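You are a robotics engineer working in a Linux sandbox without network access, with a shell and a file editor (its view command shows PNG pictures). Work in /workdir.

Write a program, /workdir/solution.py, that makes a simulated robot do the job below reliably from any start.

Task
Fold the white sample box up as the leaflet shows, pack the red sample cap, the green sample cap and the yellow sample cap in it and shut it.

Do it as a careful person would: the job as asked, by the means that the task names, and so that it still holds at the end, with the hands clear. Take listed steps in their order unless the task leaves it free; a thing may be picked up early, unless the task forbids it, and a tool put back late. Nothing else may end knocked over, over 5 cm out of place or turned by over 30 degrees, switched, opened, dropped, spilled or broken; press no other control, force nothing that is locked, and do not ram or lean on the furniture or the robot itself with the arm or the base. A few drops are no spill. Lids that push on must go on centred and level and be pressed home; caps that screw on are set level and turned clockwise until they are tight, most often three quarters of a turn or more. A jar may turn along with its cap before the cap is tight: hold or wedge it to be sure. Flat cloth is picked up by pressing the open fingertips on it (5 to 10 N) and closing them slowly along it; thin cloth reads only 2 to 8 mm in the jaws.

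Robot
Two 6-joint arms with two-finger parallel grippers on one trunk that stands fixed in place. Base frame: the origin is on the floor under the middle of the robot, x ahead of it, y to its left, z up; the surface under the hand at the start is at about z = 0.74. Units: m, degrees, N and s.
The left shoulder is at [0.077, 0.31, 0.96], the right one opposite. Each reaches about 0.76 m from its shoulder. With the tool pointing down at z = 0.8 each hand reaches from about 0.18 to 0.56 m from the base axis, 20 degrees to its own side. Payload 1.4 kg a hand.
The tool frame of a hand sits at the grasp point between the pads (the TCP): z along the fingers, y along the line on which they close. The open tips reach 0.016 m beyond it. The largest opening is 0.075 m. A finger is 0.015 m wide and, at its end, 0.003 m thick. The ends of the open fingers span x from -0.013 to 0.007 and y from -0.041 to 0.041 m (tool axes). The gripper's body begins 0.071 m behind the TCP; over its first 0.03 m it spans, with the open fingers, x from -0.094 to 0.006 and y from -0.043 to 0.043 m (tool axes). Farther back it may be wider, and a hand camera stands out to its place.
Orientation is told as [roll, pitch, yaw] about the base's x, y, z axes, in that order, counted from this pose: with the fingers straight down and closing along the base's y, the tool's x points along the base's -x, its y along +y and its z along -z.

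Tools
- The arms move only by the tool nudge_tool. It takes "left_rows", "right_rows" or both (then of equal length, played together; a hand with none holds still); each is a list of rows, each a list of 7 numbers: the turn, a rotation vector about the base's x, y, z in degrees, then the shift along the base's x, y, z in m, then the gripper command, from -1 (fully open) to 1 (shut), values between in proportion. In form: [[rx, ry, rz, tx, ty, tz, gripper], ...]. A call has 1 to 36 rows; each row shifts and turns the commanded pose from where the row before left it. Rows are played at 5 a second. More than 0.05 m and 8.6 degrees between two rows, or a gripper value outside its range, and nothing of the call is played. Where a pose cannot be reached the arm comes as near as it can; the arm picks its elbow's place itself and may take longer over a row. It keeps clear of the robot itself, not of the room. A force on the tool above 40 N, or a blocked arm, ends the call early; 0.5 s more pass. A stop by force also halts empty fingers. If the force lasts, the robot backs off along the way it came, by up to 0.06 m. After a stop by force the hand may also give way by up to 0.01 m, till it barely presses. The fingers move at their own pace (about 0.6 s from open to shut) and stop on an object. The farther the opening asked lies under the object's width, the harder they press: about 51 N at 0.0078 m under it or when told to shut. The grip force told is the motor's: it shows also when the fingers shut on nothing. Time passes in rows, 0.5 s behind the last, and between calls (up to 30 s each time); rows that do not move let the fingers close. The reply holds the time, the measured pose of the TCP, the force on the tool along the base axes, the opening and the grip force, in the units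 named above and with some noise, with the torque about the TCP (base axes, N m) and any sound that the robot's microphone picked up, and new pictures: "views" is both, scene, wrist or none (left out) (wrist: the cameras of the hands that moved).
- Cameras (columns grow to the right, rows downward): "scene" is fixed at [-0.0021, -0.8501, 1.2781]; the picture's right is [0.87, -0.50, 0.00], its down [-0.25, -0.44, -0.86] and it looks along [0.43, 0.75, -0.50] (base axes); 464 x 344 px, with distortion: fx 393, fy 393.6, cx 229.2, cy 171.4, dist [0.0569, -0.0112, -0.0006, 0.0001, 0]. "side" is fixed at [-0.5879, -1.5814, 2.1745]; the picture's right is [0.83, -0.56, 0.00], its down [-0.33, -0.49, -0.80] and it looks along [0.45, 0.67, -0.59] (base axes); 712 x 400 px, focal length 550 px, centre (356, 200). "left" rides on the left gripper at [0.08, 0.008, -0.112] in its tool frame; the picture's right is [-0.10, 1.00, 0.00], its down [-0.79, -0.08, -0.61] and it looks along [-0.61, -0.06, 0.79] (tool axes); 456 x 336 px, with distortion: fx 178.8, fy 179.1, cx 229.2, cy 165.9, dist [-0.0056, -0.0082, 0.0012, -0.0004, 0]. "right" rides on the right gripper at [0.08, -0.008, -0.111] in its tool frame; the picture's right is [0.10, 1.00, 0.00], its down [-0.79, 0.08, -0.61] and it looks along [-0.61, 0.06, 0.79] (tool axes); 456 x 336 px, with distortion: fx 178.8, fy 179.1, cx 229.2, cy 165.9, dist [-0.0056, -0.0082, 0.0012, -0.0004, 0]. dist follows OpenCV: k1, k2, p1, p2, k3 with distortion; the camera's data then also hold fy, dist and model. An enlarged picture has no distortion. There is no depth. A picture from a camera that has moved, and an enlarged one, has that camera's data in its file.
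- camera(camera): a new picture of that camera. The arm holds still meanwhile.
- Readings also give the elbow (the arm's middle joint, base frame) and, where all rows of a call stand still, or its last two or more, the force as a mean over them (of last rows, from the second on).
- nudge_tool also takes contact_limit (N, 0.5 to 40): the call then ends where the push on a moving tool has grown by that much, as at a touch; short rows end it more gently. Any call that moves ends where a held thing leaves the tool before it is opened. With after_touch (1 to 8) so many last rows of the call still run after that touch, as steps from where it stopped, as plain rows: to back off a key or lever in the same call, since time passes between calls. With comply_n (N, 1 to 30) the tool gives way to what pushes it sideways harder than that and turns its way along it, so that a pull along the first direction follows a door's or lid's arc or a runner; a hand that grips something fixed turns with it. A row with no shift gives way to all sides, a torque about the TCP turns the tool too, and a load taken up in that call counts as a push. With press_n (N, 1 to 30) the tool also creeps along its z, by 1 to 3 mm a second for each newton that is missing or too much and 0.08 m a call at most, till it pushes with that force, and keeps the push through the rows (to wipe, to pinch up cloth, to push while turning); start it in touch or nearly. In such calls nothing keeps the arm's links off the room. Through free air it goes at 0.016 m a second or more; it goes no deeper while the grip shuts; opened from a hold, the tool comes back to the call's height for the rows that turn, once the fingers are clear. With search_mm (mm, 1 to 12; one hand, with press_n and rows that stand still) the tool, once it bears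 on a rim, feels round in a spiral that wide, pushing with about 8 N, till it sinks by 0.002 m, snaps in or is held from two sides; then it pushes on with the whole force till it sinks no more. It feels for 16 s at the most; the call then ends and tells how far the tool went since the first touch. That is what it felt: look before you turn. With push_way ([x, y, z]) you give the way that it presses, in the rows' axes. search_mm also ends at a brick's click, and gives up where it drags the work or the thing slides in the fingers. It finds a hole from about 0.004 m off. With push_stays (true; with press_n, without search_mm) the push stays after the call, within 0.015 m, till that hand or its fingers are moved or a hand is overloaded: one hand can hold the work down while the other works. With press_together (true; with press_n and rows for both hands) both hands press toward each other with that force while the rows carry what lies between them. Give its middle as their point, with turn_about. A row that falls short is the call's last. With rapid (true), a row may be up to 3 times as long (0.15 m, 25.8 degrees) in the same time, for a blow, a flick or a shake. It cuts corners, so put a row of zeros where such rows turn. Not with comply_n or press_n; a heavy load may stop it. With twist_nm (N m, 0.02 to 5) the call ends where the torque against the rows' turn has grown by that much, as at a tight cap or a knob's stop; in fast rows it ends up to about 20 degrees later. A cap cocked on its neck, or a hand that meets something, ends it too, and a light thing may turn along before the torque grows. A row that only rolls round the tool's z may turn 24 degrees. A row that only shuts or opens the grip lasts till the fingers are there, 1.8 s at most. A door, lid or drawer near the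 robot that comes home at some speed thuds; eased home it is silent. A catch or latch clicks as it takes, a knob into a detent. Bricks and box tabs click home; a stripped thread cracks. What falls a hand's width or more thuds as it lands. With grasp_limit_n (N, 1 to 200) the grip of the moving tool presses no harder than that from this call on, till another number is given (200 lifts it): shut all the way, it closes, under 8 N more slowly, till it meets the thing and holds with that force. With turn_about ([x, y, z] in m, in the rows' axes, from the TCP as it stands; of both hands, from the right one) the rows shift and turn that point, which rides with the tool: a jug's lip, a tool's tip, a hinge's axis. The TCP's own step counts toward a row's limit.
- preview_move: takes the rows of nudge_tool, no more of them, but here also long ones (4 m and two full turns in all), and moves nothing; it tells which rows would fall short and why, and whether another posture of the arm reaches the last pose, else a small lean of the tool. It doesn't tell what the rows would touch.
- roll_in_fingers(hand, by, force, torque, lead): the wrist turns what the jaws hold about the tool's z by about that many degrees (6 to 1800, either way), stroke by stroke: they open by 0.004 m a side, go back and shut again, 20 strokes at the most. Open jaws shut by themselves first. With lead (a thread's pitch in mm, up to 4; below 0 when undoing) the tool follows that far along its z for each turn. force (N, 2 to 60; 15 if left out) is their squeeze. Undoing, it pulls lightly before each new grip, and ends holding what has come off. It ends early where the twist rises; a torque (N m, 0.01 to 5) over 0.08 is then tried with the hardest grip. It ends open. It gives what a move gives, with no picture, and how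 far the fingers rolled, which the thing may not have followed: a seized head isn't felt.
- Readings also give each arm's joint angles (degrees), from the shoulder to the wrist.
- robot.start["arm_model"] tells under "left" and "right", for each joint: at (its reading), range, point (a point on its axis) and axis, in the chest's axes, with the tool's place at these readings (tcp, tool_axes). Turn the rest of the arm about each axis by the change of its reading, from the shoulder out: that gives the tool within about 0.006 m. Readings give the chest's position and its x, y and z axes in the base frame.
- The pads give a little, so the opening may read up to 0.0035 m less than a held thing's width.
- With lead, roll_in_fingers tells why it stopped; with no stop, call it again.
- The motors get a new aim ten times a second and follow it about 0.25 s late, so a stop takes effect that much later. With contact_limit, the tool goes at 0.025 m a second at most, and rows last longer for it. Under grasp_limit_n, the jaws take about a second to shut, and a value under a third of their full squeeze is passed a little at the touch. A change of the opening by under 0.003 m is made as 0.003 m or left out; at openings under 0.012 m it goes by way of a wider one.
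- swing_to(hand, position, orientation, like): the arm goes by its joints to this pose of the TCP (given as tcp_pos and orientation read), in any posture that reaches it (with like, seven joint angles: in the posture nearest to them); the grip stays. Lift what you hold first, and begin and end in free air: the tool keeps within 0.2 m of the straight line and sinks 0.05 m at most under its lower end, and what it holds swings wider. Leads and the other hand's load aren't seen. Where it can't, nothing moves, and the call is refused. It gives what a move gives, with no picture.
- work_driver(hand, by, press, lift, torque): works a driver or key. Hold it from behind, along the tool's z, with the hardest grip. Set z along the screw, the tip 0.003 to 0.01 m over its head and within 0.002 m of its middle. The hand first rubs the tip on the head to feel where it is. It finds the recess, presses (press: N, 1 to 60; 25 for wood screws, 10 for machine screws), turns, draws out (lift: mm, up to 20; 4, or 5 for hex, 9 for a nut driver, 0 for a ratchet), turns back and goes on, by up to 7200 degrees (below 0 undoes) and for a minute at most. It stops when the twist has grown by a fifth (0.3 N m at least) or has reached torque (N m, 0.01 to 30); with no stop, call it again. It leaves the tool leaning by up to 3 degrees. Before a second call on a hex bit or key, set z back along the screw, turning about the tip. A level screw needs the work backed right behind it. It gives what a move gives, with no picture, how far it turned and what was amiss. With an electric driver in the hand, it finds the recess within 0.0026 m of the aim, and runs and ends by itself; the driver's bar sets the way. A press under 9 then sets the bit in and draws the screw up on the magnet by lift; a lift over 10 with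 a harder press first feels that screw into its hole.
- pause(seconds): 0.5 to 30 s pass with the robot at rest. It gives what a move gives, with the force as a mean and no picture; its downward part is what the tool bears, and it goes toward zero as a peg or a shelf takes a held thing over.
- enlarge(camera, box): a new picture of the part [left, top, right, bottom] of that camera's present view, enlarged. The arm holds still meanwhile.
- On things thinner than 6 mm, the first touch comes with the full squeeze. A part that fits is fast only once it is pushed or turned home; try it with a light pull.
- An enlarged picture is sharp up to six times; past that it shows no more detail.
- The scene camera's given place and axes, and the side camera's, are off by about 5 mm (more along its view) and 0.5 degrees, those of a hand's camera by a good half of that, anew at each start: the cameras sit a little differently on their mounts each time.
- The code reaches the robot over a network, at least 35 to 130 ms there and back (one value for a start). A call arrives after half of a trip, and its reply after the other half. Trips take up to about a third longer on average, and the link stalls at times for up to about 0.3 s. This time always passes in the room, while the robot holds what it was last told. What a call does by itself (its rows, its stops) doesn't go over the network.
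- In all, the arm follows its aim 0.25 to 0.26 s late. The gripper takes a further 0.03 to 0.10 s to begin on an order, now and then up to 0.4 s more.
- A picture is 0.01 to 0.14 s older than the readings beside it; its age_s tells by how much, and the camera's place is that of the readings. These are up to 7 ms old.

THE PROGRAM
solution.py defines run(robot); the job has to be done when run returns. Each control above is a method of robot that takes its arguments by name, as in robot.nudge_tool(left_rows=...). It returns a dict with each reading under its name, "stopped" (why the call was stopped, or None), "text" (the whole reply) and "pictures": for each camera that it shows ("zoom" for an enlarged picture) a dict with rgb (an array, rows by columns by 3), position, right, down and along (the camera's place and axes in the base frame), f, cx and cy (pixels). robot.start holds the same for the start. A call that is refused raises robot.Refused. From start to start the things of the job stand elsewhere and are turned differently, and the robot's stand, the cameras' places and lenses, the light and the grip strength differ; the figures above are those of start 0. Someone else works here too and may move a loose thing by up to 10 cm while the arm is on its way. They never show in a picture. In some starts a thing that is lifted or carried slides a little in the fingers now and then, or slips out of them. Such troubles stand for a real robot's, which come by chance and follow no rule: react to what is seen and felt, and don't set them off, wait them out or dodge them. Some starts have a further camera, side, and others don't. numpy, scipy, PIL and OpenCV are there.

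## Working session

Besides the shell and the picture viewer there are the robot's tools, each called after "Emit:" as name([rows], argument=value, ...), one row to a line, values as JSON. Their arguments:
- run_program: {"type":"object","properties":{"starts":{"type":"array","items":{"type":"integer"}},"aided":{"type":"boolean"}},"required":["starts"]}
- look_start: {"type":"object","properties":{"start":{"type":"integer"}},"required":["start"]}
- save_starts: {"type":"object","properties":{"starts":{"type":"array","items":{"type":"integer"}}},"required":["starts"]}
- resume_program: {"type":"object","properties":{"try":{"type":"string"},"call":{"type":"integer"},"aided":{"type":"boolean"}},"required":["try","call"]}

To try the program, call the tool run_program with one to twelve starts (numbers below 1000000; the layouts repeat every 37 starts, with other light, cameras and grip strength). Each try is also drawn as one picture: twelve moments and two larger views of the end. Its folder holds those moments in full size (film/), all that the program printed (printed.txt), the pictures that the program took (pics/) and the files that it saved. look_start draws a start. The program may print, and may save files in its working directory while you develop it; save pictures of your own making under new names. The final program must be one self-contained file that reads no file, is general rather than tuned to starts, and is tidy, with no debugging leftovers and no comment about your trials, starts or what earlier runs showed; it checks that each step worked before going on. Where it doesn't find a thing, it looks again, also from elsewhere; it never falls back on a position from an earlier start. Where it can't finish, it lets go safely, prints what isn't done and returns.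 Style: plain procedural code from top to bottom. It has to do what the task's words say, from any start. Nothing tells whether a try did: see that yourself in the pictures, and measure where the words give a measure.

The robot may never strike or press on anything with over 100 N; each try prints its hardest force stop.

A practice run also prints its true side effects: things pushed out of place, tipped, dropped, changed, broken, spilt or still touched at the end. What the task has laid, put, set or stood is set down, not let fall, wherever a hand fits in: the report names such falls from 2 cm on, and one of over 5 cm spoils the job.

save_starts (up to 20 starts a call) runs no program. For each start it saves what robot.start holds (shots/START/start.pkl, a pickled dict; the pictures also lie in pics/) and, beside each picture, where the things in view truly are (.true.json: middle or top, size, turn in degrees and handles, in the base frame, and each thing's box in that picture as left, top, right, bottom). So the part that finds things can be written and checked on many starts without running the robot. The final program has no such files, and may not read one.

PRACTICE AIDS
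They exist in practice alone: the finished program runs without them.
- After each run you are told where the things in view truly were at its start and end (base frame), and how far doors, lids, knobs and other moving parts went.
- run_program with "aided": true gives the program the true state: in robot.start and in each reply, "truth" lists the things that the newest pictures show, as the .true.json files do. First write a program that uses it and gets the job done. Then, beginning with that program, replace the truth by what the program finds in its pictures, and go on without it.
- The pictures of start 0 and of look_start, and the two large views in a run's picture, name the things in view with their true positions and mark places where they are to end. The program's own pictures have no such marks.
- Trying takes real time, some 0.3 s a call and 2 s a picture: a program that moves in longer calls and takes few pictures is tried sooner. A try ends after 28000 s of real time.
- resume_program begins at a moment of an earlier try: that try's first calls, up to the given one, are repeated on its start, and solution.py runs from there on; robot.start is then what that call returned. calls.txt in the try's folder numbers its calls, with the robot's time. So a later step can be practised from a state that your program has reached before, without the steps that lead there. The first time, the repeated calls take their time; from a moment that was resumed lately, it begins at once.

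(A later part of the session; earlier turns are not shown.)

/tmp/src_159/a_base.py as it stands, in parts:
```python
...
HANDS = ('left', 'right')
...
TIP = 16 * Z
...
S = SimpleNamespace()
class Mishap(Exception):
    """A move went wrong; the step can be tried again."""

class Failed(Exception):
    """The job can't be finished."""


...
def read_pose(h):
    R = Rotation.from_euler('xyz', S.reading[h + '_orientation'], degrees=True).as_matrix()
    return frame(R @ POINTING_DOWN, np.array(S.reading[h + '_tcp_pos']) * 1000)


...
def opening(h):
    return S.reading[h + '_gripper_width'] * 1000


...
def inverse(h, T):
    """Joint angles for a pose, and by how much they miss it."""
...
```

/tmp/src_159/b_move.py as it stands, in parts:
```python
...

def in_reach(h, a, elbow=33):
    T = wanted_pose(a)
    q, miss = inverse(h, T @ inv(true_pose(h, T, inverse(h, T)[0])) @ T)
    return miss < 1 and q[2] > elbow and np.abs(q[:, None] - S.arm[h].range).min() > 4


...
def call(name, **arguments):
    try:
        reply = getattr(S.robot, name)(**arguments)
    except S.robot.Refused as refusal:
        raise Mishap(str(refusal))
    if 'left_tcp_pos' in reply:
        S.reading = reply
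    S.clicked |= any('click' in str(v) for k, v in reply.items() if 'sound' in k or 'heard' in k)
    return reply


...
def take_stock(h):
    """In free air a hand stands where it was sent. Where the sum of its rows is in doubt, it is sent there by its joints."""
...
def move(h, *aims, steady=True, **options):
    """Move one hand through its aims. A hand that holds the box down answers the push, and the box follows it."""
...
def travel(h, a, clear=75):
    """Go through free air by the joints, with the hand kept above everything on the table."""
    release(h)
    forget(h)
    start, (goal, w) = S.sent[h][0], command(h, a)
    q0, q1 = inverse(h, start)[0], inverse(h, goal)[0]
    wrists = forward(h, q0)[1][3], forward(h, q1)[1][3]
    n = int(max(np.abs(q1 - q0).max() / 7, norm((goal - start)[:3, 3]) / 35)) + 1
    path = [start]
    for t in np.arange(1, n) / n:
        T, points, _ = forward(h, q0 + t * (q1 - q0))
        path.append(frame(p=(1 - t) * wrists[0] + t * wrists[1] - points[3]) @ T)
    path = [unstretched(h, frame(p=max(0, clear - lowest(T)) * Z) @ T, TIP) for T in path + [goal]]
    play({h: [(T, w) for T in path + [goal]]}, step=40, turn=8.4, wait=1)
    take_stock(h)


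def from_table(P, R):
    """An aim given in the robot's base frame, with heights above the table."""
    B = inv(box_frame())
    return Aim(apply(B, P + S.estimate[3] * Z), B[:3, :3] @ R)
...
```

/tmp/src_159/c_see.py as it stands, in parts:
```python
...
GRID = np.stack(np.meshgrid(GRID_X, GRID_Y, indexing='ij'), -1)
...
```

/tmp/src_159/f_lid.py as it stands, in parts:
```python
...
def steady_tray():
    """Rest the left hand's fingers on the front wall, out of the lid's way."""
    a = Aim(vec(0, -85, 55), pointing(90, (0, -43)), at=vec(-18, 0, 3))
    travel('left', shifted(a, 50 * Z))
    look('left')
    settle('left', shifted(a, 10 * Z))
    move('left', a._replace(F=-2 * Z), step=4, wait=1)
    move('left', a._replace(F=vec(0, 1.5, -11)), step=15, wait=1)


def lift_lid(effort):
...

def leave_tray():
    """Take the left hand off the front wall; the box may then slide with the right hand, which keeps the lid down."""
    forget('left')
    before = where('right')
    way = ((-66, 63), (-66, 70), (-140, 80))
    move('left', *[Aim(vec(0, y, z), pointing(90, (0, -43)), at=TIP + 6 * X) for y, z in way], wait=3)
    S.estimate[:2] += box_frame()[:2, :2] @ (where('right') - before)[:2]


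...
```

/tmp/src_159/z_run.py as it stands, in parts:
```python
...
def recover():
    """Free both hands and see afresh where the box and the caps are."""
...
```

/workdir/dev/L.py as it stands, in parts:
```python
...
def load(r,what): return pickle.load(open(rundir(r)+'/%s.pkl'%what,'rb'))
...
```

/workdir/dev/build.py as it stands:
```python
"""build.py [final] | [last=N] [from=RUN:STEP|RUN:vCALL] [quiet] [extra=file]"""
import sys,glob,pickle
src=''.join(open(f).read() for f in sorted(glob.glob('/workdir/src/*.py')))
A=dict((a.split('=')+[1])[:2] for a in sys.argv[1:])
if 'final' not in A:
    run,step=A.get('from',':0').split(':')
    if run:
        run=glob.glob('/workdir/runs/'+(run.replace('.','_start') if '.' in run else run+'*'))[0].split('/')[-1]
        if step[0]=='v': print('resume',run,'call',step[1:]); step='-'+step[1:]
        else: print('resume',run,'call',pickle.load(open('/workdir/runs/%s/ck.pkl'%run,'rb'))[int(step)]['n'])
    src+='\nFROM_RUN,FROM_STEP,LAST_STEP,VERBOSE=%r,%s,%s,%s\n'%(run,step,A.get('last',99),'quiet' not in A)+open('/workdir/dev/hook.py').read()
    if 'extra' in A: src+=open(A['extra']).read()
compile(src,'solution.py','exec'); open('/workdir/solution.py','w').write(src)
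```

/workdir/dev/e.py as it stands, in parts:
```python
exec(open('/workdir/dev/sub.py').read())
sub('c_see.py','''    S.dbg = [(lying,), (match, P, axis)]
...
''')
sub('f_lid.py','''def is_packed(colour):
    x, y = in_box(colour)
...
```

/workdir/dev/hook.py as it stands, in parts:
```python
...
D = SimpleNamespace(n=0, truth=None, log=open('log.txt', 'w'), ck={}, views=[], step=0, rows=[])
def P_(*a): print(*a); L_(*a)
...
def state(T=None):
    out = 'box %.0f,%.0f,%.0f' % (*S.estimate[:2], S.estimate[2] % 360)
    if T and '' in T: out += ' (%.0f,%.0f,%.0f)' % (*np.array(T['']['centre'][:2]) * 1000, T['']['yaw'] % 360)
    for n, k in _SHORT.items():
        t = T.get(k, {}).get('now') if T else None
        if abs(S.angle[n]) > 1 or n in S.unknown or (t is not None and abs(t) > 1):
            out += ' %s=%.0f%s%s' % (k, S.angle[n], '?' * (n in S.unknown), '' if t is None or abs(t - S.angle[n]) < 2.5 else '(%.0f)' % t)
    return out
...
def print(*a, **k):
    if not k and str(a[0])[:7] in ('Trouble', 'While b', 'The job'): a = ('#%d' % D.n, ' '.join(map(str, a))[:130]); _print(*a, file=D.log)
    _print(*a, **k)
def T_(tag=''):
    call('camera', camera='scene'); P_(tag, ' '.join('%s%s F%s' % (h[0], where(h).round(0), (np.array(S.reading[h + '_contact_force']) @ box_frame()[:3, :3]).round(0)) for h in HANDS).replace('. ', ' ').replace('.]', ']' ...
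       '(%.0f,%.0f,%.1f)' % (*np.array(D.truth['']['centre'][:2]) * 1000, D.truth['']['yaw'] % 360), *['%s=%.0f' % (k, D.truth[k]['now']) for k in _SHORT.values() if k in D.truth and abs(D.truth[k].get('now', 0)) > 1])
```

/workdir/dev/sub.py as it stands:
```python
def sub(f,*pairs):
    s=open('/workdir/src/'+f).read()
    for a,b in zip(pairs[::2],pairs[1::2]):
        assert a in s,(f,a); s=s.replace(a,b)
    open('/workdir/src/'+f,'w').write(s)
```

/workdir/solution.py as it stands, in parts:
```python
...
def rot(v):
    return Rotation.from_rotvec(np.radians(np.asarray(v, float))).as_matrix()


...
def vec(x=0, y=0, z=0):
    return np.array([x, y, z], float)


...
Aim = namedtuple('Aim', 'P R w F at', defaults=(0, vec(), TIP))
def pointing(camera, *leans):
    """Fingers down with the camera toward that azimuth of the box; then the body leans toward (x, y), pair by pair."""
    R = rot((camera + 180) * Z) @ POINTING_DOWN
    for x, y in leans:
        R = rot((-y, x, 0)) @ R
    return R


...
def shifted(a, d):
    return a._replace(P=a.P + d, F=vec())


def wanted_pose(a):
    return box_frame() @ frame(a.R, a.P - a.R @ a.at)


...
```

```bash
cd /workdir; cat > dev/x_steady.py <<'E'

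_begin2 = begin
def begin(robot):
    _begin2(robot)
    S.reading = robot.start
    S.sent = {h: (read_pose(h), opening(h)) for h in HANDS}; S.lost = dict.fromkeys(HANDS, True)
    S.estimate[:3] = 419, -57, 180
    for n, a in {('side',1):90,('side',-1):90,('ear',1,1):90,('ear',-1,1):90,('ear',1,-1):90,('ear',-1,-1):90,'front':90,'top':82,'inner':97,('wing',1):95,('wing',-1):95,'flap':60}.items(): S.angle[n] = a; S.doubt[n] = 4
    recover(); P_(state(D.truth))
def do_job():
    S.bare = GRID[..., 0] > 200
    S.shutting_spot = S.estimate[:3].copy()
    P_('arm', S.arm['left'].points[0], S.arm['left'].range.tolist())
    try: steady_tray()
    except Mishap as m: P_('mishap', m)
    P_(S.reading['left_joint angles'], S.reading['left_elbow'], S.sent['left'][0].round(2), inverse('left', S.sent['left'][0]))
    T_('end')
E
python3 dev/build.py extra=dev/x_steady.py; grep -n "arm_model" -r src | head -3; python3 - <<'E'
import pickle
z=pickle.load(open('/workdir/shots/2/start.pkl','rb')); print(z.keys())
E
```

```text
src/z_run.py:8:    S.arm = {h: arm_model(robot.start, h) for h in HANDS}
src/a_base.py:112:def arm_model(start, h):
src/a_base.py:113:    m = start['arm_model'][h]
dict_keys(['stopped', 'text', 'clock', 'left_tcp_pos', 'left_orientation', 'left_contact_force', 'left_ft_torque', 'left_gripper_width', 'left_grasp_force', 'left_joint angles', 'left_elbow', 'right_tcp_pos', 'right_orientation', 'right_contact_force', 'right_ft_torque', 'right_gripper_width', 'right_grasp_force', 'right_joint angles', 'right_elbow', 'chest position', 'chest axes', 'pictures', 'arm_model'])
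```

Emit:
resume_program(try="159_start310", call=694, aided=true)

```text
start 310: the program ran to its end; ended at 1141 s after 26 calls; force stops 0; side effects: none; picture: runs/160_start310/film.png
truly, at the start (base frame, m): white sample box middle [0.401, -0.303, 0.741], turned 148.0 degrees; red sample cap middle [0.294, 0.035, 0.753], turned 8.0 degrees; white sample box inside top [0.4, -0.304, 0.743], turned 148.0 degrees; green sample cap middle [0.428, 0.095, 0.753], turned -134.0 degrees; yellow sample cap middle [0.552, 0.027, 0.753], turned -62.0 degrees; white paste jar middle [0.285, 0.365, 0.759], turned -90.0 degrees; white sample box right side middle [0.305, -0.244, 0.741], turned to 0.0 degrees (shut 90.0, open 0.0); teal box middle [0.47, 0.28, 0.767], turned -90.0 degrees; white sample box right back ear middle [0.244, -0.343, 0.741], turned to 0.0 degrees (shut 90.0, open 0.0); white sample box right front ear middle [0.367, -0.144, 0.741], turned to -0.0 degrees (shut 90.0, open 0.0); white sample box back wall middle [0.34, -0.402, 0.741], turned to -0.0 degrees (shut 90.0, open 0.0); white sample box front wall middle [0.462, -0.203, 0.741], turned to -0.0 degrees (shut 90.0, open 0.0); purple paste jar middle [0.285, 0.195, 0.759], turned -90.0 degrees; white sample box wall top middle [0.478, -0.178, 0.741], turned to -0.0 degrees (shut 90.0, open 0.0); white sample box inner wall middle [0.492, -0.154, 0.741], turned to -0.0 degrees (shut 90.0, open 0.0); white sample box left side middle [0.497, -0.361, 0.741], turned to 0.0 degrees (shut 90.0, open 0.0)
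truly, at the end (base frame, m): white sample box middle [0.419, -0.057, 0.741], turned -179.0 degrees; red sample cap middle [0.419, -0.098, 0.756], turned 3.0 degrees; white sample box inside top [0.419, -0.059, 0.743], turned -179.0 degrees; green sample cap middle [0.381, -0.039, 0.756], turned -107.0 degrees; yellow sample cap middle [0.453, -0.037, 0.756], turned 80.0 degrees; white sample box wall top middle [0.418, 0.031, 0.793], turned to 81.4 degrees (shut 90.0, open 0.0); white sample box inner wall middle [0.418, 0.028, 0.768], turned to 97.7 degrees (shut 90.0, open 0.0); white sample box front wall middle [0.418, 0.035, 0.767], turned to 89.5 degrees (shut 90.0, open 0.0); white sample box right front ear middle [0.361, 0.031, 0.767], turned to 89.6 degrees (shut 90.0, open 0.0); white sample box left front ear middle [0.475, 0.032, 0.767], turned to 89.6 degrees (shut 90.0, open 0.0); white sample box right side middle [0.332, -0.058, 0.767], turned to 90.4 degrees (shut 90.0, open 0.0); white sample box left side middle [0.505, -0.056, 0.767], turned to 90.4 degrees (shut 90.0, open 0.0); white sample box right back ear middle [0.362, -0.144, 0.767], turned to 93.2 degrees (shut 90.0, open 0.0); white sample box left back ear middle [0.478, -0.146, 0.767], turned to 86.3 degrees (shut 90.0, open 0.0); white sample box back wall middle [0.42, -0.174, 0.742], turned to 0.1 degrees (shut 90.0, open 0.0); white sample box right lid wing middle [0.341, -0.291, 0.761], turned to 96.0 degrees (shut 90.0, open 0.0)
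truly, parts that move: white sample box right side turns from 90 (shut) to 0 (open) degrees: 0 at the start, 0 to 161.1 on the way, 90.4 at the end; white sample box right back ear turns from 90 (shut) to 0 (open) degrees: 0 at the start, -78.6 to 172 on the way, 93.2 at the end; white sample box right front ear turns from 90 (shut) to 0 (open) degrees: -0 at the start, -78.6 to 172 on the way, 89.6 at the end; white sample box back wall turns from 90 (shut) to 0 (open) degrees: -0 at the start, -2 to 2.1 on the way, 0.1 at the end; white sample box front wall turns from 90 (shut) to 0 (open) degrees: -0 at the start, -1.1 to 90.7 on the way, 89.5 at the end; white sample box wall top turns from 90 (shut) to 0 (open) degrees: -0 at the start, -0 to 97.9 on the way, 81.4 at the end; white sample box inner wall turns from 90 (shut) to 0 (open) degrees: -0 at the start, -0 to 108.6 on the way, 97.7 at the end; white sample box left side turns from 90 (shut) to 0 (open) degrees: 0 at the start, 0 to 160.7 on the way, 90.4 at the end
box 402,-62,180 (419,-57,181) rs=91 ls=90 rfe=86(90) rbe=92 lfe=90 lbe=86 fw=88 wt=80 iw=97 lf=62 rlw=97 llw=94
arm [ 60.2 299.9 919.3] [[-148.0, 173.0], [-88.0, 118.0], [2.0, 175.0], [-88.0, 88.0], [2.0, 178.0], [-118.0, 118.0]]
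mishap it found no way there; nothing moved
[21.8, 30.2, 0.0, 112.7, 15.3, 50.7, 117.8] [0.202, 0.243, 1.188] [[ -0.05  -1.     0.03 412.4 ]
 [ -0.72   0.01  -0.69  13.  ]
 [  0.69  -0.06  -0.72 871.6 ]
 [  0.     0.     0.     1.  ]] (array([ 21.82361309,  30.11959973, 112.84564497,  15.06607638,  50.76410876, 117.85704083]), np.float64(0.03460544506316184))
end l[ 2 -65 110] F[-0 -1 1] r[152 318 204] F[0 0 0] (419,-57,181.0) rs=90 ls=90 rfe=90 rbe=93 lfe=90 lbe=86 fw=90 wt=81 iw=98 rlw=96
The box is folded, packed and shut.
calls 25 clock 1140.9
```

```bash
cd /workdir; cp /tmp/solution_159.py solution.py; grep -n "REACH\|SWING" runs/160_start310/log.txt | cut -c1-250; cat > /tmp/st.py <<'E'
exec(open('/workdir/dev/L.py').read())
pts=[]
for d in sorted(glob.glob('shots/*')):
    z=pickle.load(open(d+'/start.pkl','rb')); begin(types.SimpleNamespace(start=z)); pts.append(S.arm['left'].points[0])
pts=np.array(pts); print(len(pts),pts.min(0),pts.max(0))
for d in (sorted(glob.glob('shots/*'))[pts[:,2].argmin()],sorted(glob.glob('shots/*'))[pts[:,2].argmax()]):
  z=pickle.load(open(d+'/start.pkl','rb')); begin(types.SimpleNamespace(start=z)); print(S.arm['left'].points[0])
  for x,y,yaw in ((402,-65,180),(402,-85,170),(402,-85,190),(385,-65,180),(440,-65,180),(402,30,180)):
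    S.estimate[:3]=x,y,yaw
    for name,R in [('turn %d'%t,rot(t*Z)@pointing(90,(0,-43))) for t in (0,10,-10)]+[('side %d'%t,pointing(90,(0,-43),(t,0))) for t in (10,-10)]+[('cam %d'%t,pointing(90+t,(0,-43))) for t in (10,-10)]:
        a=Aim(vec(0,-85,55),R,at=vec(-18,0,3))
        if (x,y,yaw)==(402,-65,180) or name=='turn 0': print(x,y,yaw,name,*[inverse('left',wanted_pose(shifted(a,k*Z)))[0].round(0) for k in (50,0)])
E
python3 /tmp/st.py
```

```text
6:  #6 SWING begin/recover/overlook/travel/take_stock l [ 1. -0. -0.]
8:  #10 SWING begin/recover/overlook/travel/take_stock r [-0.  1. -1.]
18:#19 REACH steady_tray/travel left hand out of reach, approached as far as the a row 18 (row 18: joint 6 at its end (1 is at the shoulder); short by 0.003 m and 2.0 degrees)
37 [ 59.9      299.875976 918.9     ] [ 60.31999519 300.175976   919.2       ]
[ 60.01999519 299.875976   918.9       ]
402 -65 180 turn 0 [ 23.  31. 114.  15.  51. 118.] [ 23.  39. 115.   6.  51. 118.]
402 -65 180 turn 10 [ 25.  27. 122.   3.  56. 118.] [ 25.  36. 124.  -8.  56. 118.]
402 -65 180 turn -10 [ 22.  36. 104.  29.  48. 106.] [ 22.  43. 105.  20.  48. 106.]
402 -65 180 side 10 [ 24.  28. 122.   2.  55. 118.] [ 24.  36. 123.  -8.  55. 118.]
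402 -65 180 side -10 [ 22.  36. 105.  28.  47. 118.] [ 22.  43. 107.  19.  47. 118.]
402 -65 180 cam 10 [ 23.  30. 115.  14.  51. 118.] [ 23.  38. 117.   5.  51. 118.]
402 -65 180 cam -10 [ 23.  32. 112.  16.  51. 110.] [ 23.  40. 114.   7.  51. 110.]
402 -85 170 turn 0 [ 24.  40.  97.  30.  49. 109.] [ 24.  47.  99.  22.  49. 109.]
402 -85 190 turn 0 [ 29.  26. 124.  -1.  58. 118.] [ 29.  35. 126. -11.  58. 118.]
385 -65 180 turn 0 [ 24.  28. 118.  12.  51. 118.] [ 24.  37. 120.   2.  51. 118.]
440 -65 180 turn 0 [ 21.  37. 103.  22.  50. 118.] [ 21.  44. 104.  13.  50. 118.]
402 30 180 turn 0 [  8.  29. 117.  27.  48. 101.] [  8.  37. 118.  17.  48. 101.]
[ 60.11999519 299.975976   919.2       ]
402 -65 180 turn 0 [ 23.  31. 114.  15.  51. 118.] [ 23.  39. 115.   6.  51. 118.]
402 -65 180 turn 10 [ 25.  27. 122.   3.  56. 118.] [ 25.  36. 124.  -8.  56. 118.]
402 -65 180 turn -10 [ 22.  36. 104.  29.  48. 106.] [ 22.  43. 105.  20.  48. 106.]
402 -65 180 side 10 [ 24.  28. 122.   2.  55. 118.] [ 24.  36. 123.  -8.  55. 118.]
402 -65 180 side -10 [ 22.  36. 105.  28.  47. 118.] [ 22.  43. 107.  19.  47. 118.]
402 -65 180 cam 10 [ 23.  30. 115.  14.  51. 118.] [ 23.  38. 117.   5.  51. 118.]
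402 -65 180 cam -10 [ 23.  32. 113.  16.  51. 110.] [ 23.  40. 114.   7.  51. 110.]
402 -85 170 turn 0 [ 24.  40.  97.  30.  49. 109.] [ 24.  47.  99.  22.  49. 109.]
402 -85 190 turn 0 [ 29.  26. 124.  -1.  58. 118.] [ 29.  35. 126. -11.  58. 118.]
385 -65 180 turn 0 [ 24.  28. 118.  12.  51. 118.] [ 24.  37. 120.   2.  51. 118.]
440 -65 180 turn 0 [ 21.  37. 103.  22.  50. 118.] [ 21.  44. 104.  13.  50. 118.]
402 30 180 turn 0 [  8.  29. 117.  27.  48. 101.] [  8.  37. 118.  17.  48. 101.]
```

```bash
cd /workdir; ls -d runs/*/log.txt | awk -F/ '{print $2}' | sort -n | tail -70 | tr '\n' ' '; echo; for f in $(ls -d runs/*/log.txt | sort -t/ -k2 -n | tail -70); do grep -h REACH $f | sed -E 's/^#[0-9]+ REACH //; s/ (left|right) hand out.*row [0-9]+: / \1 /; s/; short.*//' | sort -u | sed "s|$| $(echo $f | cut -d/ -f2)|"; done | sort | awk '{k=$0; sub(/ [0-9]+_start[0-9]+$/,"",k); n[k]++; l[k]=l[k]" "$NF} END{for(k in n) print n[k], k, substr(l[k],1,90)}' | sort -rn | cut -c1-230
```

```text
138_start108 138_start110 138_start77 138_start84 138_start86 138_start88 138_start91 138_start95 138_start96 139_start112 139_start113 139_start115 139_start117 139_start118 139_start120 139_start122 139_start126 139_start130 139_start131 139_start134 139_start136 140_start117 140_start136 140_start140 140_start141 140_start142 140_start143 140_start146 140_start18 140_start20 140_start4 140_start6 140_start7 141_start141 143_start206 146_start206 147_start206 148_start206 149_start212 149_start213 149_start214 149_start215 149_start216 149_start217 149_start218 149_start219 149_start220 149_start221 149_start222 149_start223 150_start218 151_start218 152_start222 153_start222 154_start222 155_start206 155_start223 155_start224 155_start225 155_start226 155_start227 155_start228 155_start229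 155_start230 155_start231 155_start232 155_start233 157_start236 158_start236 160_start310 
2 go_to/drag/hold/look left the arm would meet the other arm  138_start110 149_start221
1 steady_tray/travel left joint 6 at its end (1 is at the shoulder)  160_start310
1 shut_lid/tuck/settle left the arm can't take that pose from this posture  152_start222
1 shut_lid/tuck left joint 4 at its end (1 is at the shoulder)  155_start230
1 shut_lid/steady_tray/travel left joint 6 at its end (1 is at the shoulder)  149_start213
1 shut_lid/steady_tray/settle left joint 6 at its end (1 is at the shoulder)  149_start213
1 shut_lid/steady_tray left joint 6 at its end (1 is at the shoulder)  149_start213
1 recover/back_off right joint 4 at its end (1 is at the shoulder)  152_start222
1 recover/back_off left the arm would meet the robot's body  158_start236
1 pack/move_cap/take_cap/see_cap/travel left the arm would meet the robot's body  158_start236
1 is_shut/see_lid/travel left the arm would meet the robot's body  149_start222
1 go_to/drag/hold left the arm would meet the robot's body  149_start221
1 fold/fold_ear right the arm would meet the robot's body  140_start6
```

```bash
cd /workdir; cat src/e_fold.py
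```

```text
# ---------------------------------------------------------------- folding the tray

def outward(name):
    return vec(*-CARD[name].normals[0])


def known(*names):
    return not any(n in S.unknown for n in names)


def folded(name, least):
    return lambda: known(name) and S.angle[name] >= least


def pinch(name, C, L, R0, level, squeeze, top):
    """Pin the card behind a flat panel's hinge with one fingertip, pinch the panel's edge and tilt it up."""
    h, d, w = 'right', outward(name), 75

    def aim(x, z, tilt, w, force=0, jaws=None, share=0.):
        R = rot(tilt * np.cross(d, Z)) @ R0
        tip = fingertip(R, -d, w)
        at = tip * [1, 1 - 2 * share, 1]
        return Aim(C + x * d + z * Z + R @ (at - tip), R, w if jaws is None else jaws, -force * Z, at)

    x = L + 6 - w
    travel(h, aim(x, 70, level, w))
    look(h)
    settle(h, aim(x, 13, level, w), step=25)
    move(h, aim(x, 3, level, w, 2, share=0.5), step=3, wait=1)
    move(h, aim(x, 3, level, w, 21, share=0.3), wait=1)
    expect(name, 10, anywhere=(0, 40))
    move(h, aim(x, 3, level, w, 21, 0, 0.3), wait=7, grasp_limit_n=14)
    w = opening(h)
    x = (where(h, fingertip(R0, -d, w)) - C) @ d
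    forget(h)
    move(h, aim(x, 3, level, w, 25, 0, 0.1), step=30)
    tilts = [aim(x, 3, tilt, w, np.interp(tilt, [14, top], [26, 21]), 0) for tilt in np.linspace(0, top, 6)]
    move(h, *tilts, step=45, turn=8.4, wait=1, grasp_limit_n=squeeze)
    move(h, aim(x, 3, top, 75, 6), step=40, wait=1)
    move(h, aim(x - 4, 12, top, 75), aim(x - 4, 30, 10, 75), aim(x + 50, 85, 0, 75), grasp_limit_n=200)
    may_have_moved(8, 3)
    inspect(h)
    return w


def crease(name, C, L, R, top):
    """Pinch a panel until its edge stays off the table. Where the pinning fingertip slid, it gets more of the load."""
    level = -2.6
    for squeeze in (20, 23, 17, 21, 14):
        if S.angle[name] >= 9 or overhangs(name, C, L):
            return
        park('left')
        level += 1.3 if pinch(name, C, L, R, level, squeeze, top) < L + 12 else -0.7
    if S.angle[name] < 9:
        raise Mishap('a panel does not come up')


def overhangs(name, C, L):
    return apply(box_frame(), C + L * outward(name))[0] < S.edge


def can_be_lifted(name, C, L):
    """A panel's edge has to stand well out over the table's, or lie well on the table and clear of the robot."""
    x = apply(box_frame(), C + L * outward(name))[0]
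    return x < S.edge - 12 or x > max(S.edge + 16, 252) or S.angle[name] > 25


def push_over(h, name, C, L, R, w, end, push, presses=(), dwell=0):
    """Lift a panel by its edge with one finger's pad, fold it over to `end` and press the fold down.

    Once the panel is well up, the push slants toward the fingertip that holds the card, lest the card turn about it.
    """
    d, r = outward(name), L - 10
    at, along = fingertip(R, d, w), np.cross(Z, d)
    slant = np.clip((S.holding[other(h)].P - C) @ along / 200, -0.3, 0.3) * along

    def aim(x, z, F=vec()):
        return Aim(C + x * d + z * Z, R, w, F, at)

    def by_edge(angle, under, off=0., F=vec()):
        c, s = cos_sin(angle)
        return aim(L * c + 3 * s - 0.75 + off + under * R[:, 2] @ d, L * s - under, F)

    def arc(angle):
        c, s = cos_sin(angle)
        if angle > 90:
            F = np.interp(angle, [60, 160], [32, 39]) * push / r * (c * Z + s * (slant - d))
            return aim(r * c + 3 * s, 3 + r * s - 3 * c, F)
        F = np.interp(angle, [start, start + 12, 40, 60, 85], [-1, 1, 1.5, 1.5, 0]) * Z
        F += np.interp(angle, [60, 75], [1, 0.8]) * push * (np.clip((angle - 55) / 20, 0, 1) * slant - d)
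        return by_edge(angle, np.interp(angle, [55, 75, 90], [12, 14, 9]), 0, F)

    c, s = cos_sin(S.angle[name])
    travel(h, aim(L * c + 12, max(80, L * s + 25)))
    look(h)
    start, (c, s) = min(S.angle[name], 27), cos_sin(S.angle[name])
    move(h, aim(L * c + 10, L * s + 12))
    settle(h, aim(L * c + 7, max(6, L * s - 10)), step=12)
    expect(name, 0.57 * end, anywhere=(0, 130))
    if L * s < 42:
        angle = np.degrees(np.arctan2(s, c))
        under = 12 if overhangs(name, C, L) else min(12, L * s + 2)
        move(h, by_edge(angle, under, 6, -Z), step=4, wait=1)
        move(h, by_edge(angle, under, 0, -push * d - Z), step=12, wait=1)
        move(h, *map(arc, np.linspace(angle, 62, 11)[1:]), wait=1)
    for angle in np.linspace(76, end, int((end - 76) / 14) + 1):
        if cos_sin(angle)[0] < c:
            trace(h, [arc(angle)], gain=0.5, most=30, times=3 if angle > 100 else 1)
    forget(h)
    for force in presses:
        z = max((where(h, at) - C)[2] - 5, 6)
        move(h, aim(2 - r, z, -force * (Z + 0.15 * d)), step=15, wait=1)
    if dwell:
        call('pause', seconds=dwell)
    back = [aim(r * c + 3, r * s + 6) for c, s in zip(*cos_sin(np.linspace(160 if presses else end, 90, 5)))]
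    move(h, *back, aim(15, r + 5), aim(20, 90))


def side_hand(s, y_left, y_right):
    """The hand that folds a panel on that side of the card, and its orientation; the other one holds the card down."""
    if s > 0:
        if not S.holding['right']:
            park('left')
        hold('right', vec(0, y_right, 3), pointing(0, (0, 25)), 25)
        return 'left', pointing(270, (0, -20), (13, 0))
    release('right')
    hold('left', vec(32, y_left, 3), pointing(0, (12, -29)), 20)
    return 'right', pointing(90, (0, 20), (-8, 0))


def fold_side(s, effort):
    name, C, L = ('side', s), vec(86.4 * s, 50), 51.6
    go_to(S.tray_spot, 25, 8, lambda: can_be_lifted(name, C, L))
    crease(name, C, L, pointing(90, (0, 10)), 27)
    h, R = side_hand(s, -52, 52)
    for t in (1, -1):
        expect(('ear', s, t), S.angle['ear', s, t], 1)
    push_over(h, name, C * [1, -s, 1], L, R, 75, 135, 5.5, (11, 19, 27 + effort), 2 + 4 * effort)
    expect(name, 90, anywhere=(0, 130))
    for t in (1, -1):
        expect(('ear', s, t), -39, anywhere=(-70, 30))
    inspect(h)


def finger_points(w):
    return np.vstack([A[:4] * t + A[4:] * (1 - t) for A in hand_parts(w)[:4] for t in np.linspace(0, 1, 8)])


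def ear_hand(s, t):
    """The hand that works at a corner of the tray and its orientation there; the other one holds the floor down."""
    go_to(S.tray_spot if t > 0 else S.front_spot, 28, 10)
    if t > 0:
        release('right')
        hold('left', vec(35, -52, 3), pointing(0, (12, -28)))
        return 'right', pointing(295, (0, 20))
    if not S.holding['right']:
        park('left')
    hold('right', vec(0, 30, 3), pointing(0, (0, 20)))
    return 'left', pointing(45, (0, -20)) if s > 0 else pointing(55, (18, -25))


def fold_ear(s, t, effort):
    """Sweep an ear round with the shut fingers, till it lies nearly against its side."""
    name, (h, upright) = ('ear', s, t), ear_hand(s, t)

    def aim(angle, more=0., force=0.):
        fingers = (finger_points(0) - TIP) @ R.T
        side = 90 - 13 * np.clip(angle / 90 - 1, 0, 1) ** 1.5
        F = panel_frames({**S.angle, ('side', s): side, name: angle})[name]
        off = (fingers[fingers[:, 2] < 22] @ F[:3, 2]).max() + more
        return Aim(apply(F, (117 * s, np.interp(angle, [-40, 30], [124, 134]) * t, -off)), R, 0, force * F[:3, 2])

    R = upright
    for _ in range(2):
        a = aim(S.angle[name], 12)
        R = eased(h, a._replace(R=upright), [a.P + 45 * Z], 21)
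    travel(h, shifted(aim(S.angle[name], 12), 45 * Z))
    expect(name, S.angle[name], 6)
    look(h)
    start = S.angle[name]
    settle(h, shifted(aim(start, 12), 33 * Z), times=1)
    move(h, aim(start, 12))
    expect(name, 90, anywhere=(-60, 130))
    expect(('side', s), 80, 8)
    angles = [*np.linspace(178, start + 10, int((178 - start) / 25) + 1)[::-1], 178]
    trace(h, [aim(a, 0, np.interp(a, [-40, 178], [0.3, 1.8 + 0.4 * effort])) for a in angles], most=30)
    if effort:
        call('pause', seconds=3 * effort)
    forget(h)
    move(h, *map(aim, np.linspace(158, 80, 4)), shifted(aim(75), 55 * Z))
    inspect(h)


def stand_side(s, effort):
    """Nudge a side upright, push by push. Leaning in it would stop the wall top, and leaning out its ear would."""
    name, (h, R) = ('side', s), ear_hand(s, -1)
    inward = 1 if S.angle[name] < 90 else -1
    fingers = (finger_points(0) - TIP) @ R.T

    def aim(angle, rise=0.):
        F = panel_frames({**S.angle, name: angle})[name]
        off = (inward * fingers[fingers[:, 2] < 16] @ F[:3, 2]).max()
        return Aim(apply(F, (124 * s, -60 if s > 0 else -70, 1.5 - inward * (1.5 + off))) + rise * Z, R)

    clear, goal = S.angle[name] - 13 * inward, 89.7 - 5 * inward
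    travel(h, aim(clear, 50))
    look(h)
    settle(h, aim(clear, 25), times=1)
    poses = [command(h, a) for a in (aim(clear, 50), aim(clear), aim(goal))]
    for _ in range(5):
        play({h: poses[1:2]}, wait=1)
        play({h: poses[2:]}, step=2.5, wait=2)
        play({h: poses[1::-1]})
        expect(name, inward * max(inward * goal, inward * S.angle[name]), 4)
        look(h)
        missing = 89.7 - S.angle[name]
        if inward * missing < 1:
            break
        poses[2] = frame(p=-0.8 * s * np.clip(missing, -6, 6) * box_frame()[:3, 0]) @ poses[2][0], 0
        goal = S.angle[name] + np.clip(missing, -6, 6)


def crease_inner(effort):
    go_to(S.tray_spot, 30, 10)
    crease('inner', vec(45, -149.6), 50.4, pointing(0), 33)
    move('right', Aim(vec(0, -100, 120), pointing(0, (0, 20))), step=30)


def raise_front(effort):
    """Lift the front wall by the edge of the inner wall, so that it stays half up.

    The walls curl as they rise, so the fingertip closes in on the hinge on its way round, lest it pass over the edge.
    """
    h, R = ear_hand(1, -1)[0], pointing(0, (10, 0), (0, -26))
    at = fingertip(R, -Y, 60)

    def aim(out, z, F=vec()):
        return Aim(vec(0, -91.6 - out, z), R, 60, F, at)

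    def arc(angle):
        c, s = cos_sin(angle)
        r = norm(tip) - np.interp(angle - start, [0, 38, 94], [0, 9, 13])
        F = 2.4 * min(1, (angle - start) / 15) * vec(0, s, c) + np.interp(angle, [10, 40], [3 + effort, 0]) * vec(0, c, -s)
        return aim(r * c, r * s, F)

    travel(h, aim(114, 70))
    look(h)
    _, y, z = apply(panel_frames(S.angle)['inner'], -197 * Y)
    out, under = -91.6 - y, np.clip(z - 3, 0, 25)
    tip = vec(out - under / 2, max(z - under, 3))
    start = np.degrees(np.arctan2(tip[1], tip[0]))
    move(h, aim(out + 12, z + 12))
    settle(h, aim(out + 9, tip[1] + 1), step=15)
    move(h, arc(start), step=12, wait=1)
    expect('front', 42, anywhere=(0, 80))
    expect('top', 2, 5)
    expect('inner', 15, 6)
    for angles in np.split(np.linspace(start, 95, 13)[1:], 3):
        move(h, *map(arc, angles), wait=1)
        learn(h, arc(angles[-1]), most=30)
    forget(h)
    move(h, aim(70, 70), aim(90, 75), aim(100, 115))
    inspect(h)


def at_wall(y, z, lean, w, forward=0., up=0.):
    R = pointing(0, (15, 0), (0, -lean))
    return Aim(vec(0, y, z), R, w, vec(0, forward, up), fingertip(R, Y, w))


def roll_front(h):
    """Push the front wall upright with one finger and roll the inner wall over it with the other."""
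    def arc(angle):
        (c, s), force = cos_sin(angle), np.interp(angle, [40, 60, 92], [0, 2.5, 4])
        return at_wall(-91.6 - 38 * c - 3 * s, 2 + 38 * s - 3 * c, np.interp(angle, [30, 90], [45, 60]), 0, force * s, force * c)

    travel(h, at_wall(-165, 110, 18, 0))
    look(h)
    move(h, at_wall(-195, 90, 45, 0), at_wall(-180, 40, 45, 0))
    settle(h, at_wall(-140, 18, 45, 0), times=1)
    expect('front', 52, anywhere=(20, 100))
    expect('top', 50, 15)
    expect('inner', 55, 20)
    over = [(-95, 52, 62, 19, 3.2, 1.5), (-86, 68, 62, 34, 2.6, 1.5), (-76, 82, 62, 50, 2.2, 1), (-68, 87, 60, 56, 2.2, -1),
            (-60, 81, 53, 58, 2.5, -2.5), (-55, 72, 45, 57, 2.7, -3.2), (-52, 62, 36, 54, 2.8, -3.7),
            (-51, 53, 27, 50, 3, -3.8), (-52, 44, 18, 46, 3.5, -3.5)]
    trace(h, [*map(arc, (45, 60, 75, 88)), *(at_wall(*p) for p in over)], most=50)
    move(h, at_wall(-55, 34, 10, 43, 2, -3.5), step=10)
    for force in (3, 5, 7, 9, 12):
        move(h, at_wall(-57, 20, 3, 40, 0, -force), step=10, wait=1)
        if where(h)[2] < 20:
            break
    forget(h)


def work_tabs(h, z, squeeze, leans):
    """Grip both walls down to that height and tilt the grip, which shears the inner one down till its tabs click home."""
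    move(h, at_wall(-86, z, leans[0], 0), steady=False, step=4, wait=5, grasp_limit_n=squeeze)
    for lean in leans[1:]:
        if not S.clicked:
            move(h, at_wall(-86, z, lean, 0, 0, -2), steady=False, turn=4, wait=1)
    move(h, at_wall(-86, z, 4, 0, 0, -2), steady=False, turn=3, wait=1)
    move(h, at_wall(-78, 20, 10, 20), steady=False, turn=5, wait=2)


def lock_front(effort):
    h = ear_hand(1, -1)[0]
    if folded('front', 80)():
        expect('top', 72, 8)
        expect('inner', 105, 8)
        travel(h, at_wall(-70, 100, 0, 36))
        look(h)
        settle(h, at_wall(-70, 66, 0, 36), times=1)
        move(h, at_wall(-70, 20, 0, 36), step=10, wait=1)
        forget(h)
    else:
        roll_front(h)
    for z, squeeze, *leans in ((15, 35, 0, -8, 10, -12, 10, -13), (22, 35, 10, -13), (20, 40, 10, -13, 12, -13), (22, 20, 10, -13),
                               (32, 25, 10, -13), (22, 35, 10, -13)):
        work_tabs(h, z, squeeze, leans)
        if S.clicked:
            expect_locked(2)
            break
    move(h, at_wall(-72, 24, 0, 32), steady=False, wait=1, grasp_limit_n=200)
    move(h, at_wall(-72, 100, 0, 32))
    inspect(h)


def expect_locked(doubt):
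    for name, angle in (('front', 89.5), ('top', 82), ('inner', 97), (('side', 1), 90.5), (('side', -1), 90.5),
                        (('ear', 1, -1), 90), (('ear', -1, -1), 90)):
        expect(name, angle, doubt)


def front_locked():
    return S.clicked and folded('front', 80)()


def go_to(spot, mm, degrees, suits=lambda: True):
    """See to it that the box is at a spot, with no cap where the hands work."""
    if not front_locked():
        for colour in caps_in_the_way():
            put_aside(colour)
    for force in (7, 9, 12, 14, 0):
        if is_at(spot, mm, degrees) and suits():
            return
        if force and front_locked():
            carry(spot)
        elif force:
            for goal in stations(spot)[1:]:
                drag(goal, force)
    raise Mishap('the box did not get to its place')
```

```bash
cd /workdir; for f in runs/1[345][0-9]_*/log.txt; do s=$(echo $f | sed -E 's/.*start([0-9]+).*/\1/'); grep -h "^edge" $f | sed -E "s/^edge ([0-9]+) right (-?[0-9]+) \[[^]]*\] \[ *([0-9.]+) +(-?[0-9.]+).*/$((s%37)) \1 \4/"; done | sort -n | uniq | awk '{a[$1]=a[$1]" "$2"/"$3} END{for(k in a) print k, a[k]}' | sort -n | cut -c1-80
python3 - <<'E'
exec(open('/workdir/dev/sub.py').read())
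sub('a_base.py','''class Failed(Exception):''','''class Refusal(Mishap):
    """The robot would not make a move."""


class Failed(Exception):''')
sub('b_move.py','''def in_reach(h, a, elbow=33):''','''def in_reach(h, a, elbow=33, spare=4):''',
'''S.arm[h].range).min() > 4''','''S.arm[h].range).min() > spare''',
'''        raise Mishap(str(refusal))''','''        raise Refusal(str(refusal))''',
'''    """Go through free air by the joints, with the hand kept above everything on the table."""''',
'''    """Go through free air by the joints, with the hand kept above everything on the table.

    Where a joint comes to its end, a place within a finger's width of the goal will do.
    """''',
'''step=40, turn=8.4, wait=1)
    take_stock(h)
''','''step=40, turn=8.4, wait=1)
    try:
        take_stock(h)
    except Refusal:
        if norm((read_pose(h) - goal)[:3, 3]) > 12:
            raise
''')
sub('f_lid.py','''    """Rest the left hand's fingers on the front wall, out of the lid's way."""
    a = Aim(vec(0, -85, 55), pointing(90, (0, -43)), at=vec(-18, 0, 3))
''','''    """Rest the left hand's fingers on the front wall, out of the lid's way. Gives their orientation."""
    for turn in range(0, -25, -4):
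        a = Aim(vec(0, -85, 55), rot(turn * Z) @ pointing(90, (0, -43)), at=vec(-18, 0, 3))
        if in_reach('left', a, spare=8):
            break
''','''    move('left', a._replace(F=vec(0, 1.5, -11)), step=15, wait=1)
''','''    move('left', a._replace(F=vec(0, 1.5, -11)), step=15, wait=1)
    return a.R
''','def leave_tray():','def leave_tray(R):',
'''Aim(vec(0, y, z), pointing(90, (0, -43)), at=TIP + 6 * X)''','''Aim(vec(0, y, z), R, at=TIP + 6 * X)''',
'''        steady_tray()
''','''        R = steady_tray()
''','''        leave_tray()
''','''        leave_tray(R)
''')
E
python3 dev/build.py quiet; diff <(cat /tmp/src_159/*.py) <(cat src/*.py) | head -80
```

```text
0  278/30.
1  290/30. 295/30.
2  190/30.
3  195/30.
4  318/30. 329/30. 346/30.
5  284/30.
6  267/30. 273/30.
7  284/30. 290/30.
8  290/20.
9  329/30.
10  239/30. 245/30.
11  346/30.
12  245/30.
14  222/-15.
15  295/30.
17  234/30.
18  284/30.
19  278/30.
20  273/30. 278/30.
21  170/30.
22  234/30.
23  334/30.
25  346/30. 379/30.
27  329/20. 334/25.
28  278/-15. 284/-15.
29  180/30.
30  340/30. 346/30.
31  346/30. 351/30.
32  222/30. 228/30.
33  301/30.
34  190/30.
35  222/30. 234/30.
36  228/30.
34a35,38
> class Refusal(Mishap):
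>     """The robot would not make a move."""
> 
> 
210c214
< def in_reach(h, a, elbow=33):
---
> def in_reach(h, a, elbow=33, spare=4):
213c217
<     return miss < 1 and q[2] > elbow and np.abs(q[:, None] - S.arm[h].range).min() > 4
---
>     return miss < 1 and q[2] > elbow and np.abs(q[:, None] - S.arm[h].range).min() > spare
266c270
<         raise Mishap(str(refusal))
---
>         raise Refusal(str(refusal))
391c395,398
<     """Go through free air by the joints, with the hand kept above everything on the table."""
---
>     """Go through free air by the joints, with the hand kept above everything on the table.
> 
>     Where a joint comes to its end, a place within a finger's width of the goal will do.
>     """
404c411,415
<     take_stock(h)
---
>     try:
>         take_stock(h)
>     except Refusal:
>         if norm((read_pose(h) - goal)[:3, 3]) > 12:
>             raise
1830,1831c1841,1845
<     """Rest the left hand's fingers on the front wall, out of the lid's way."""
<     a = Aim(vec(0, -85, 55), pointing(90, (0, -43)), at=vec(-18, 0, 3))
---
>     """Rest the left hand's fingers on the front wall, out of the lid's way. Gives their orientation."""
>     for turn in range(0, -25, -4):
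>         a = Aim(vec(0, -85, 55), rot(turn * Z) @ pointing(90, (0, -43)), at=vec(-18, 0, 3))
>         if in_reach('left', a, spare=8):
>             break
1836a1851
>     return a.R
1895c1910
< def leave_tray():
---
> def leave_tray(R):
1900c1915
<     move('left', *[Aim(vec(0, y, z), pointing(90, (0, -43)), at=TIP + 6 * X) for y, z in way], wait=3)
---
>     move('left', *[Aim(vec(0, y, z), R, at=TIP + 6 * X) for y, z in way], wait=3)
1972c1987
<         steady_tray()
---
>         R = steady_tray()
1976c1991
<         leave_tray()
---
>         leave_tray(R)
```

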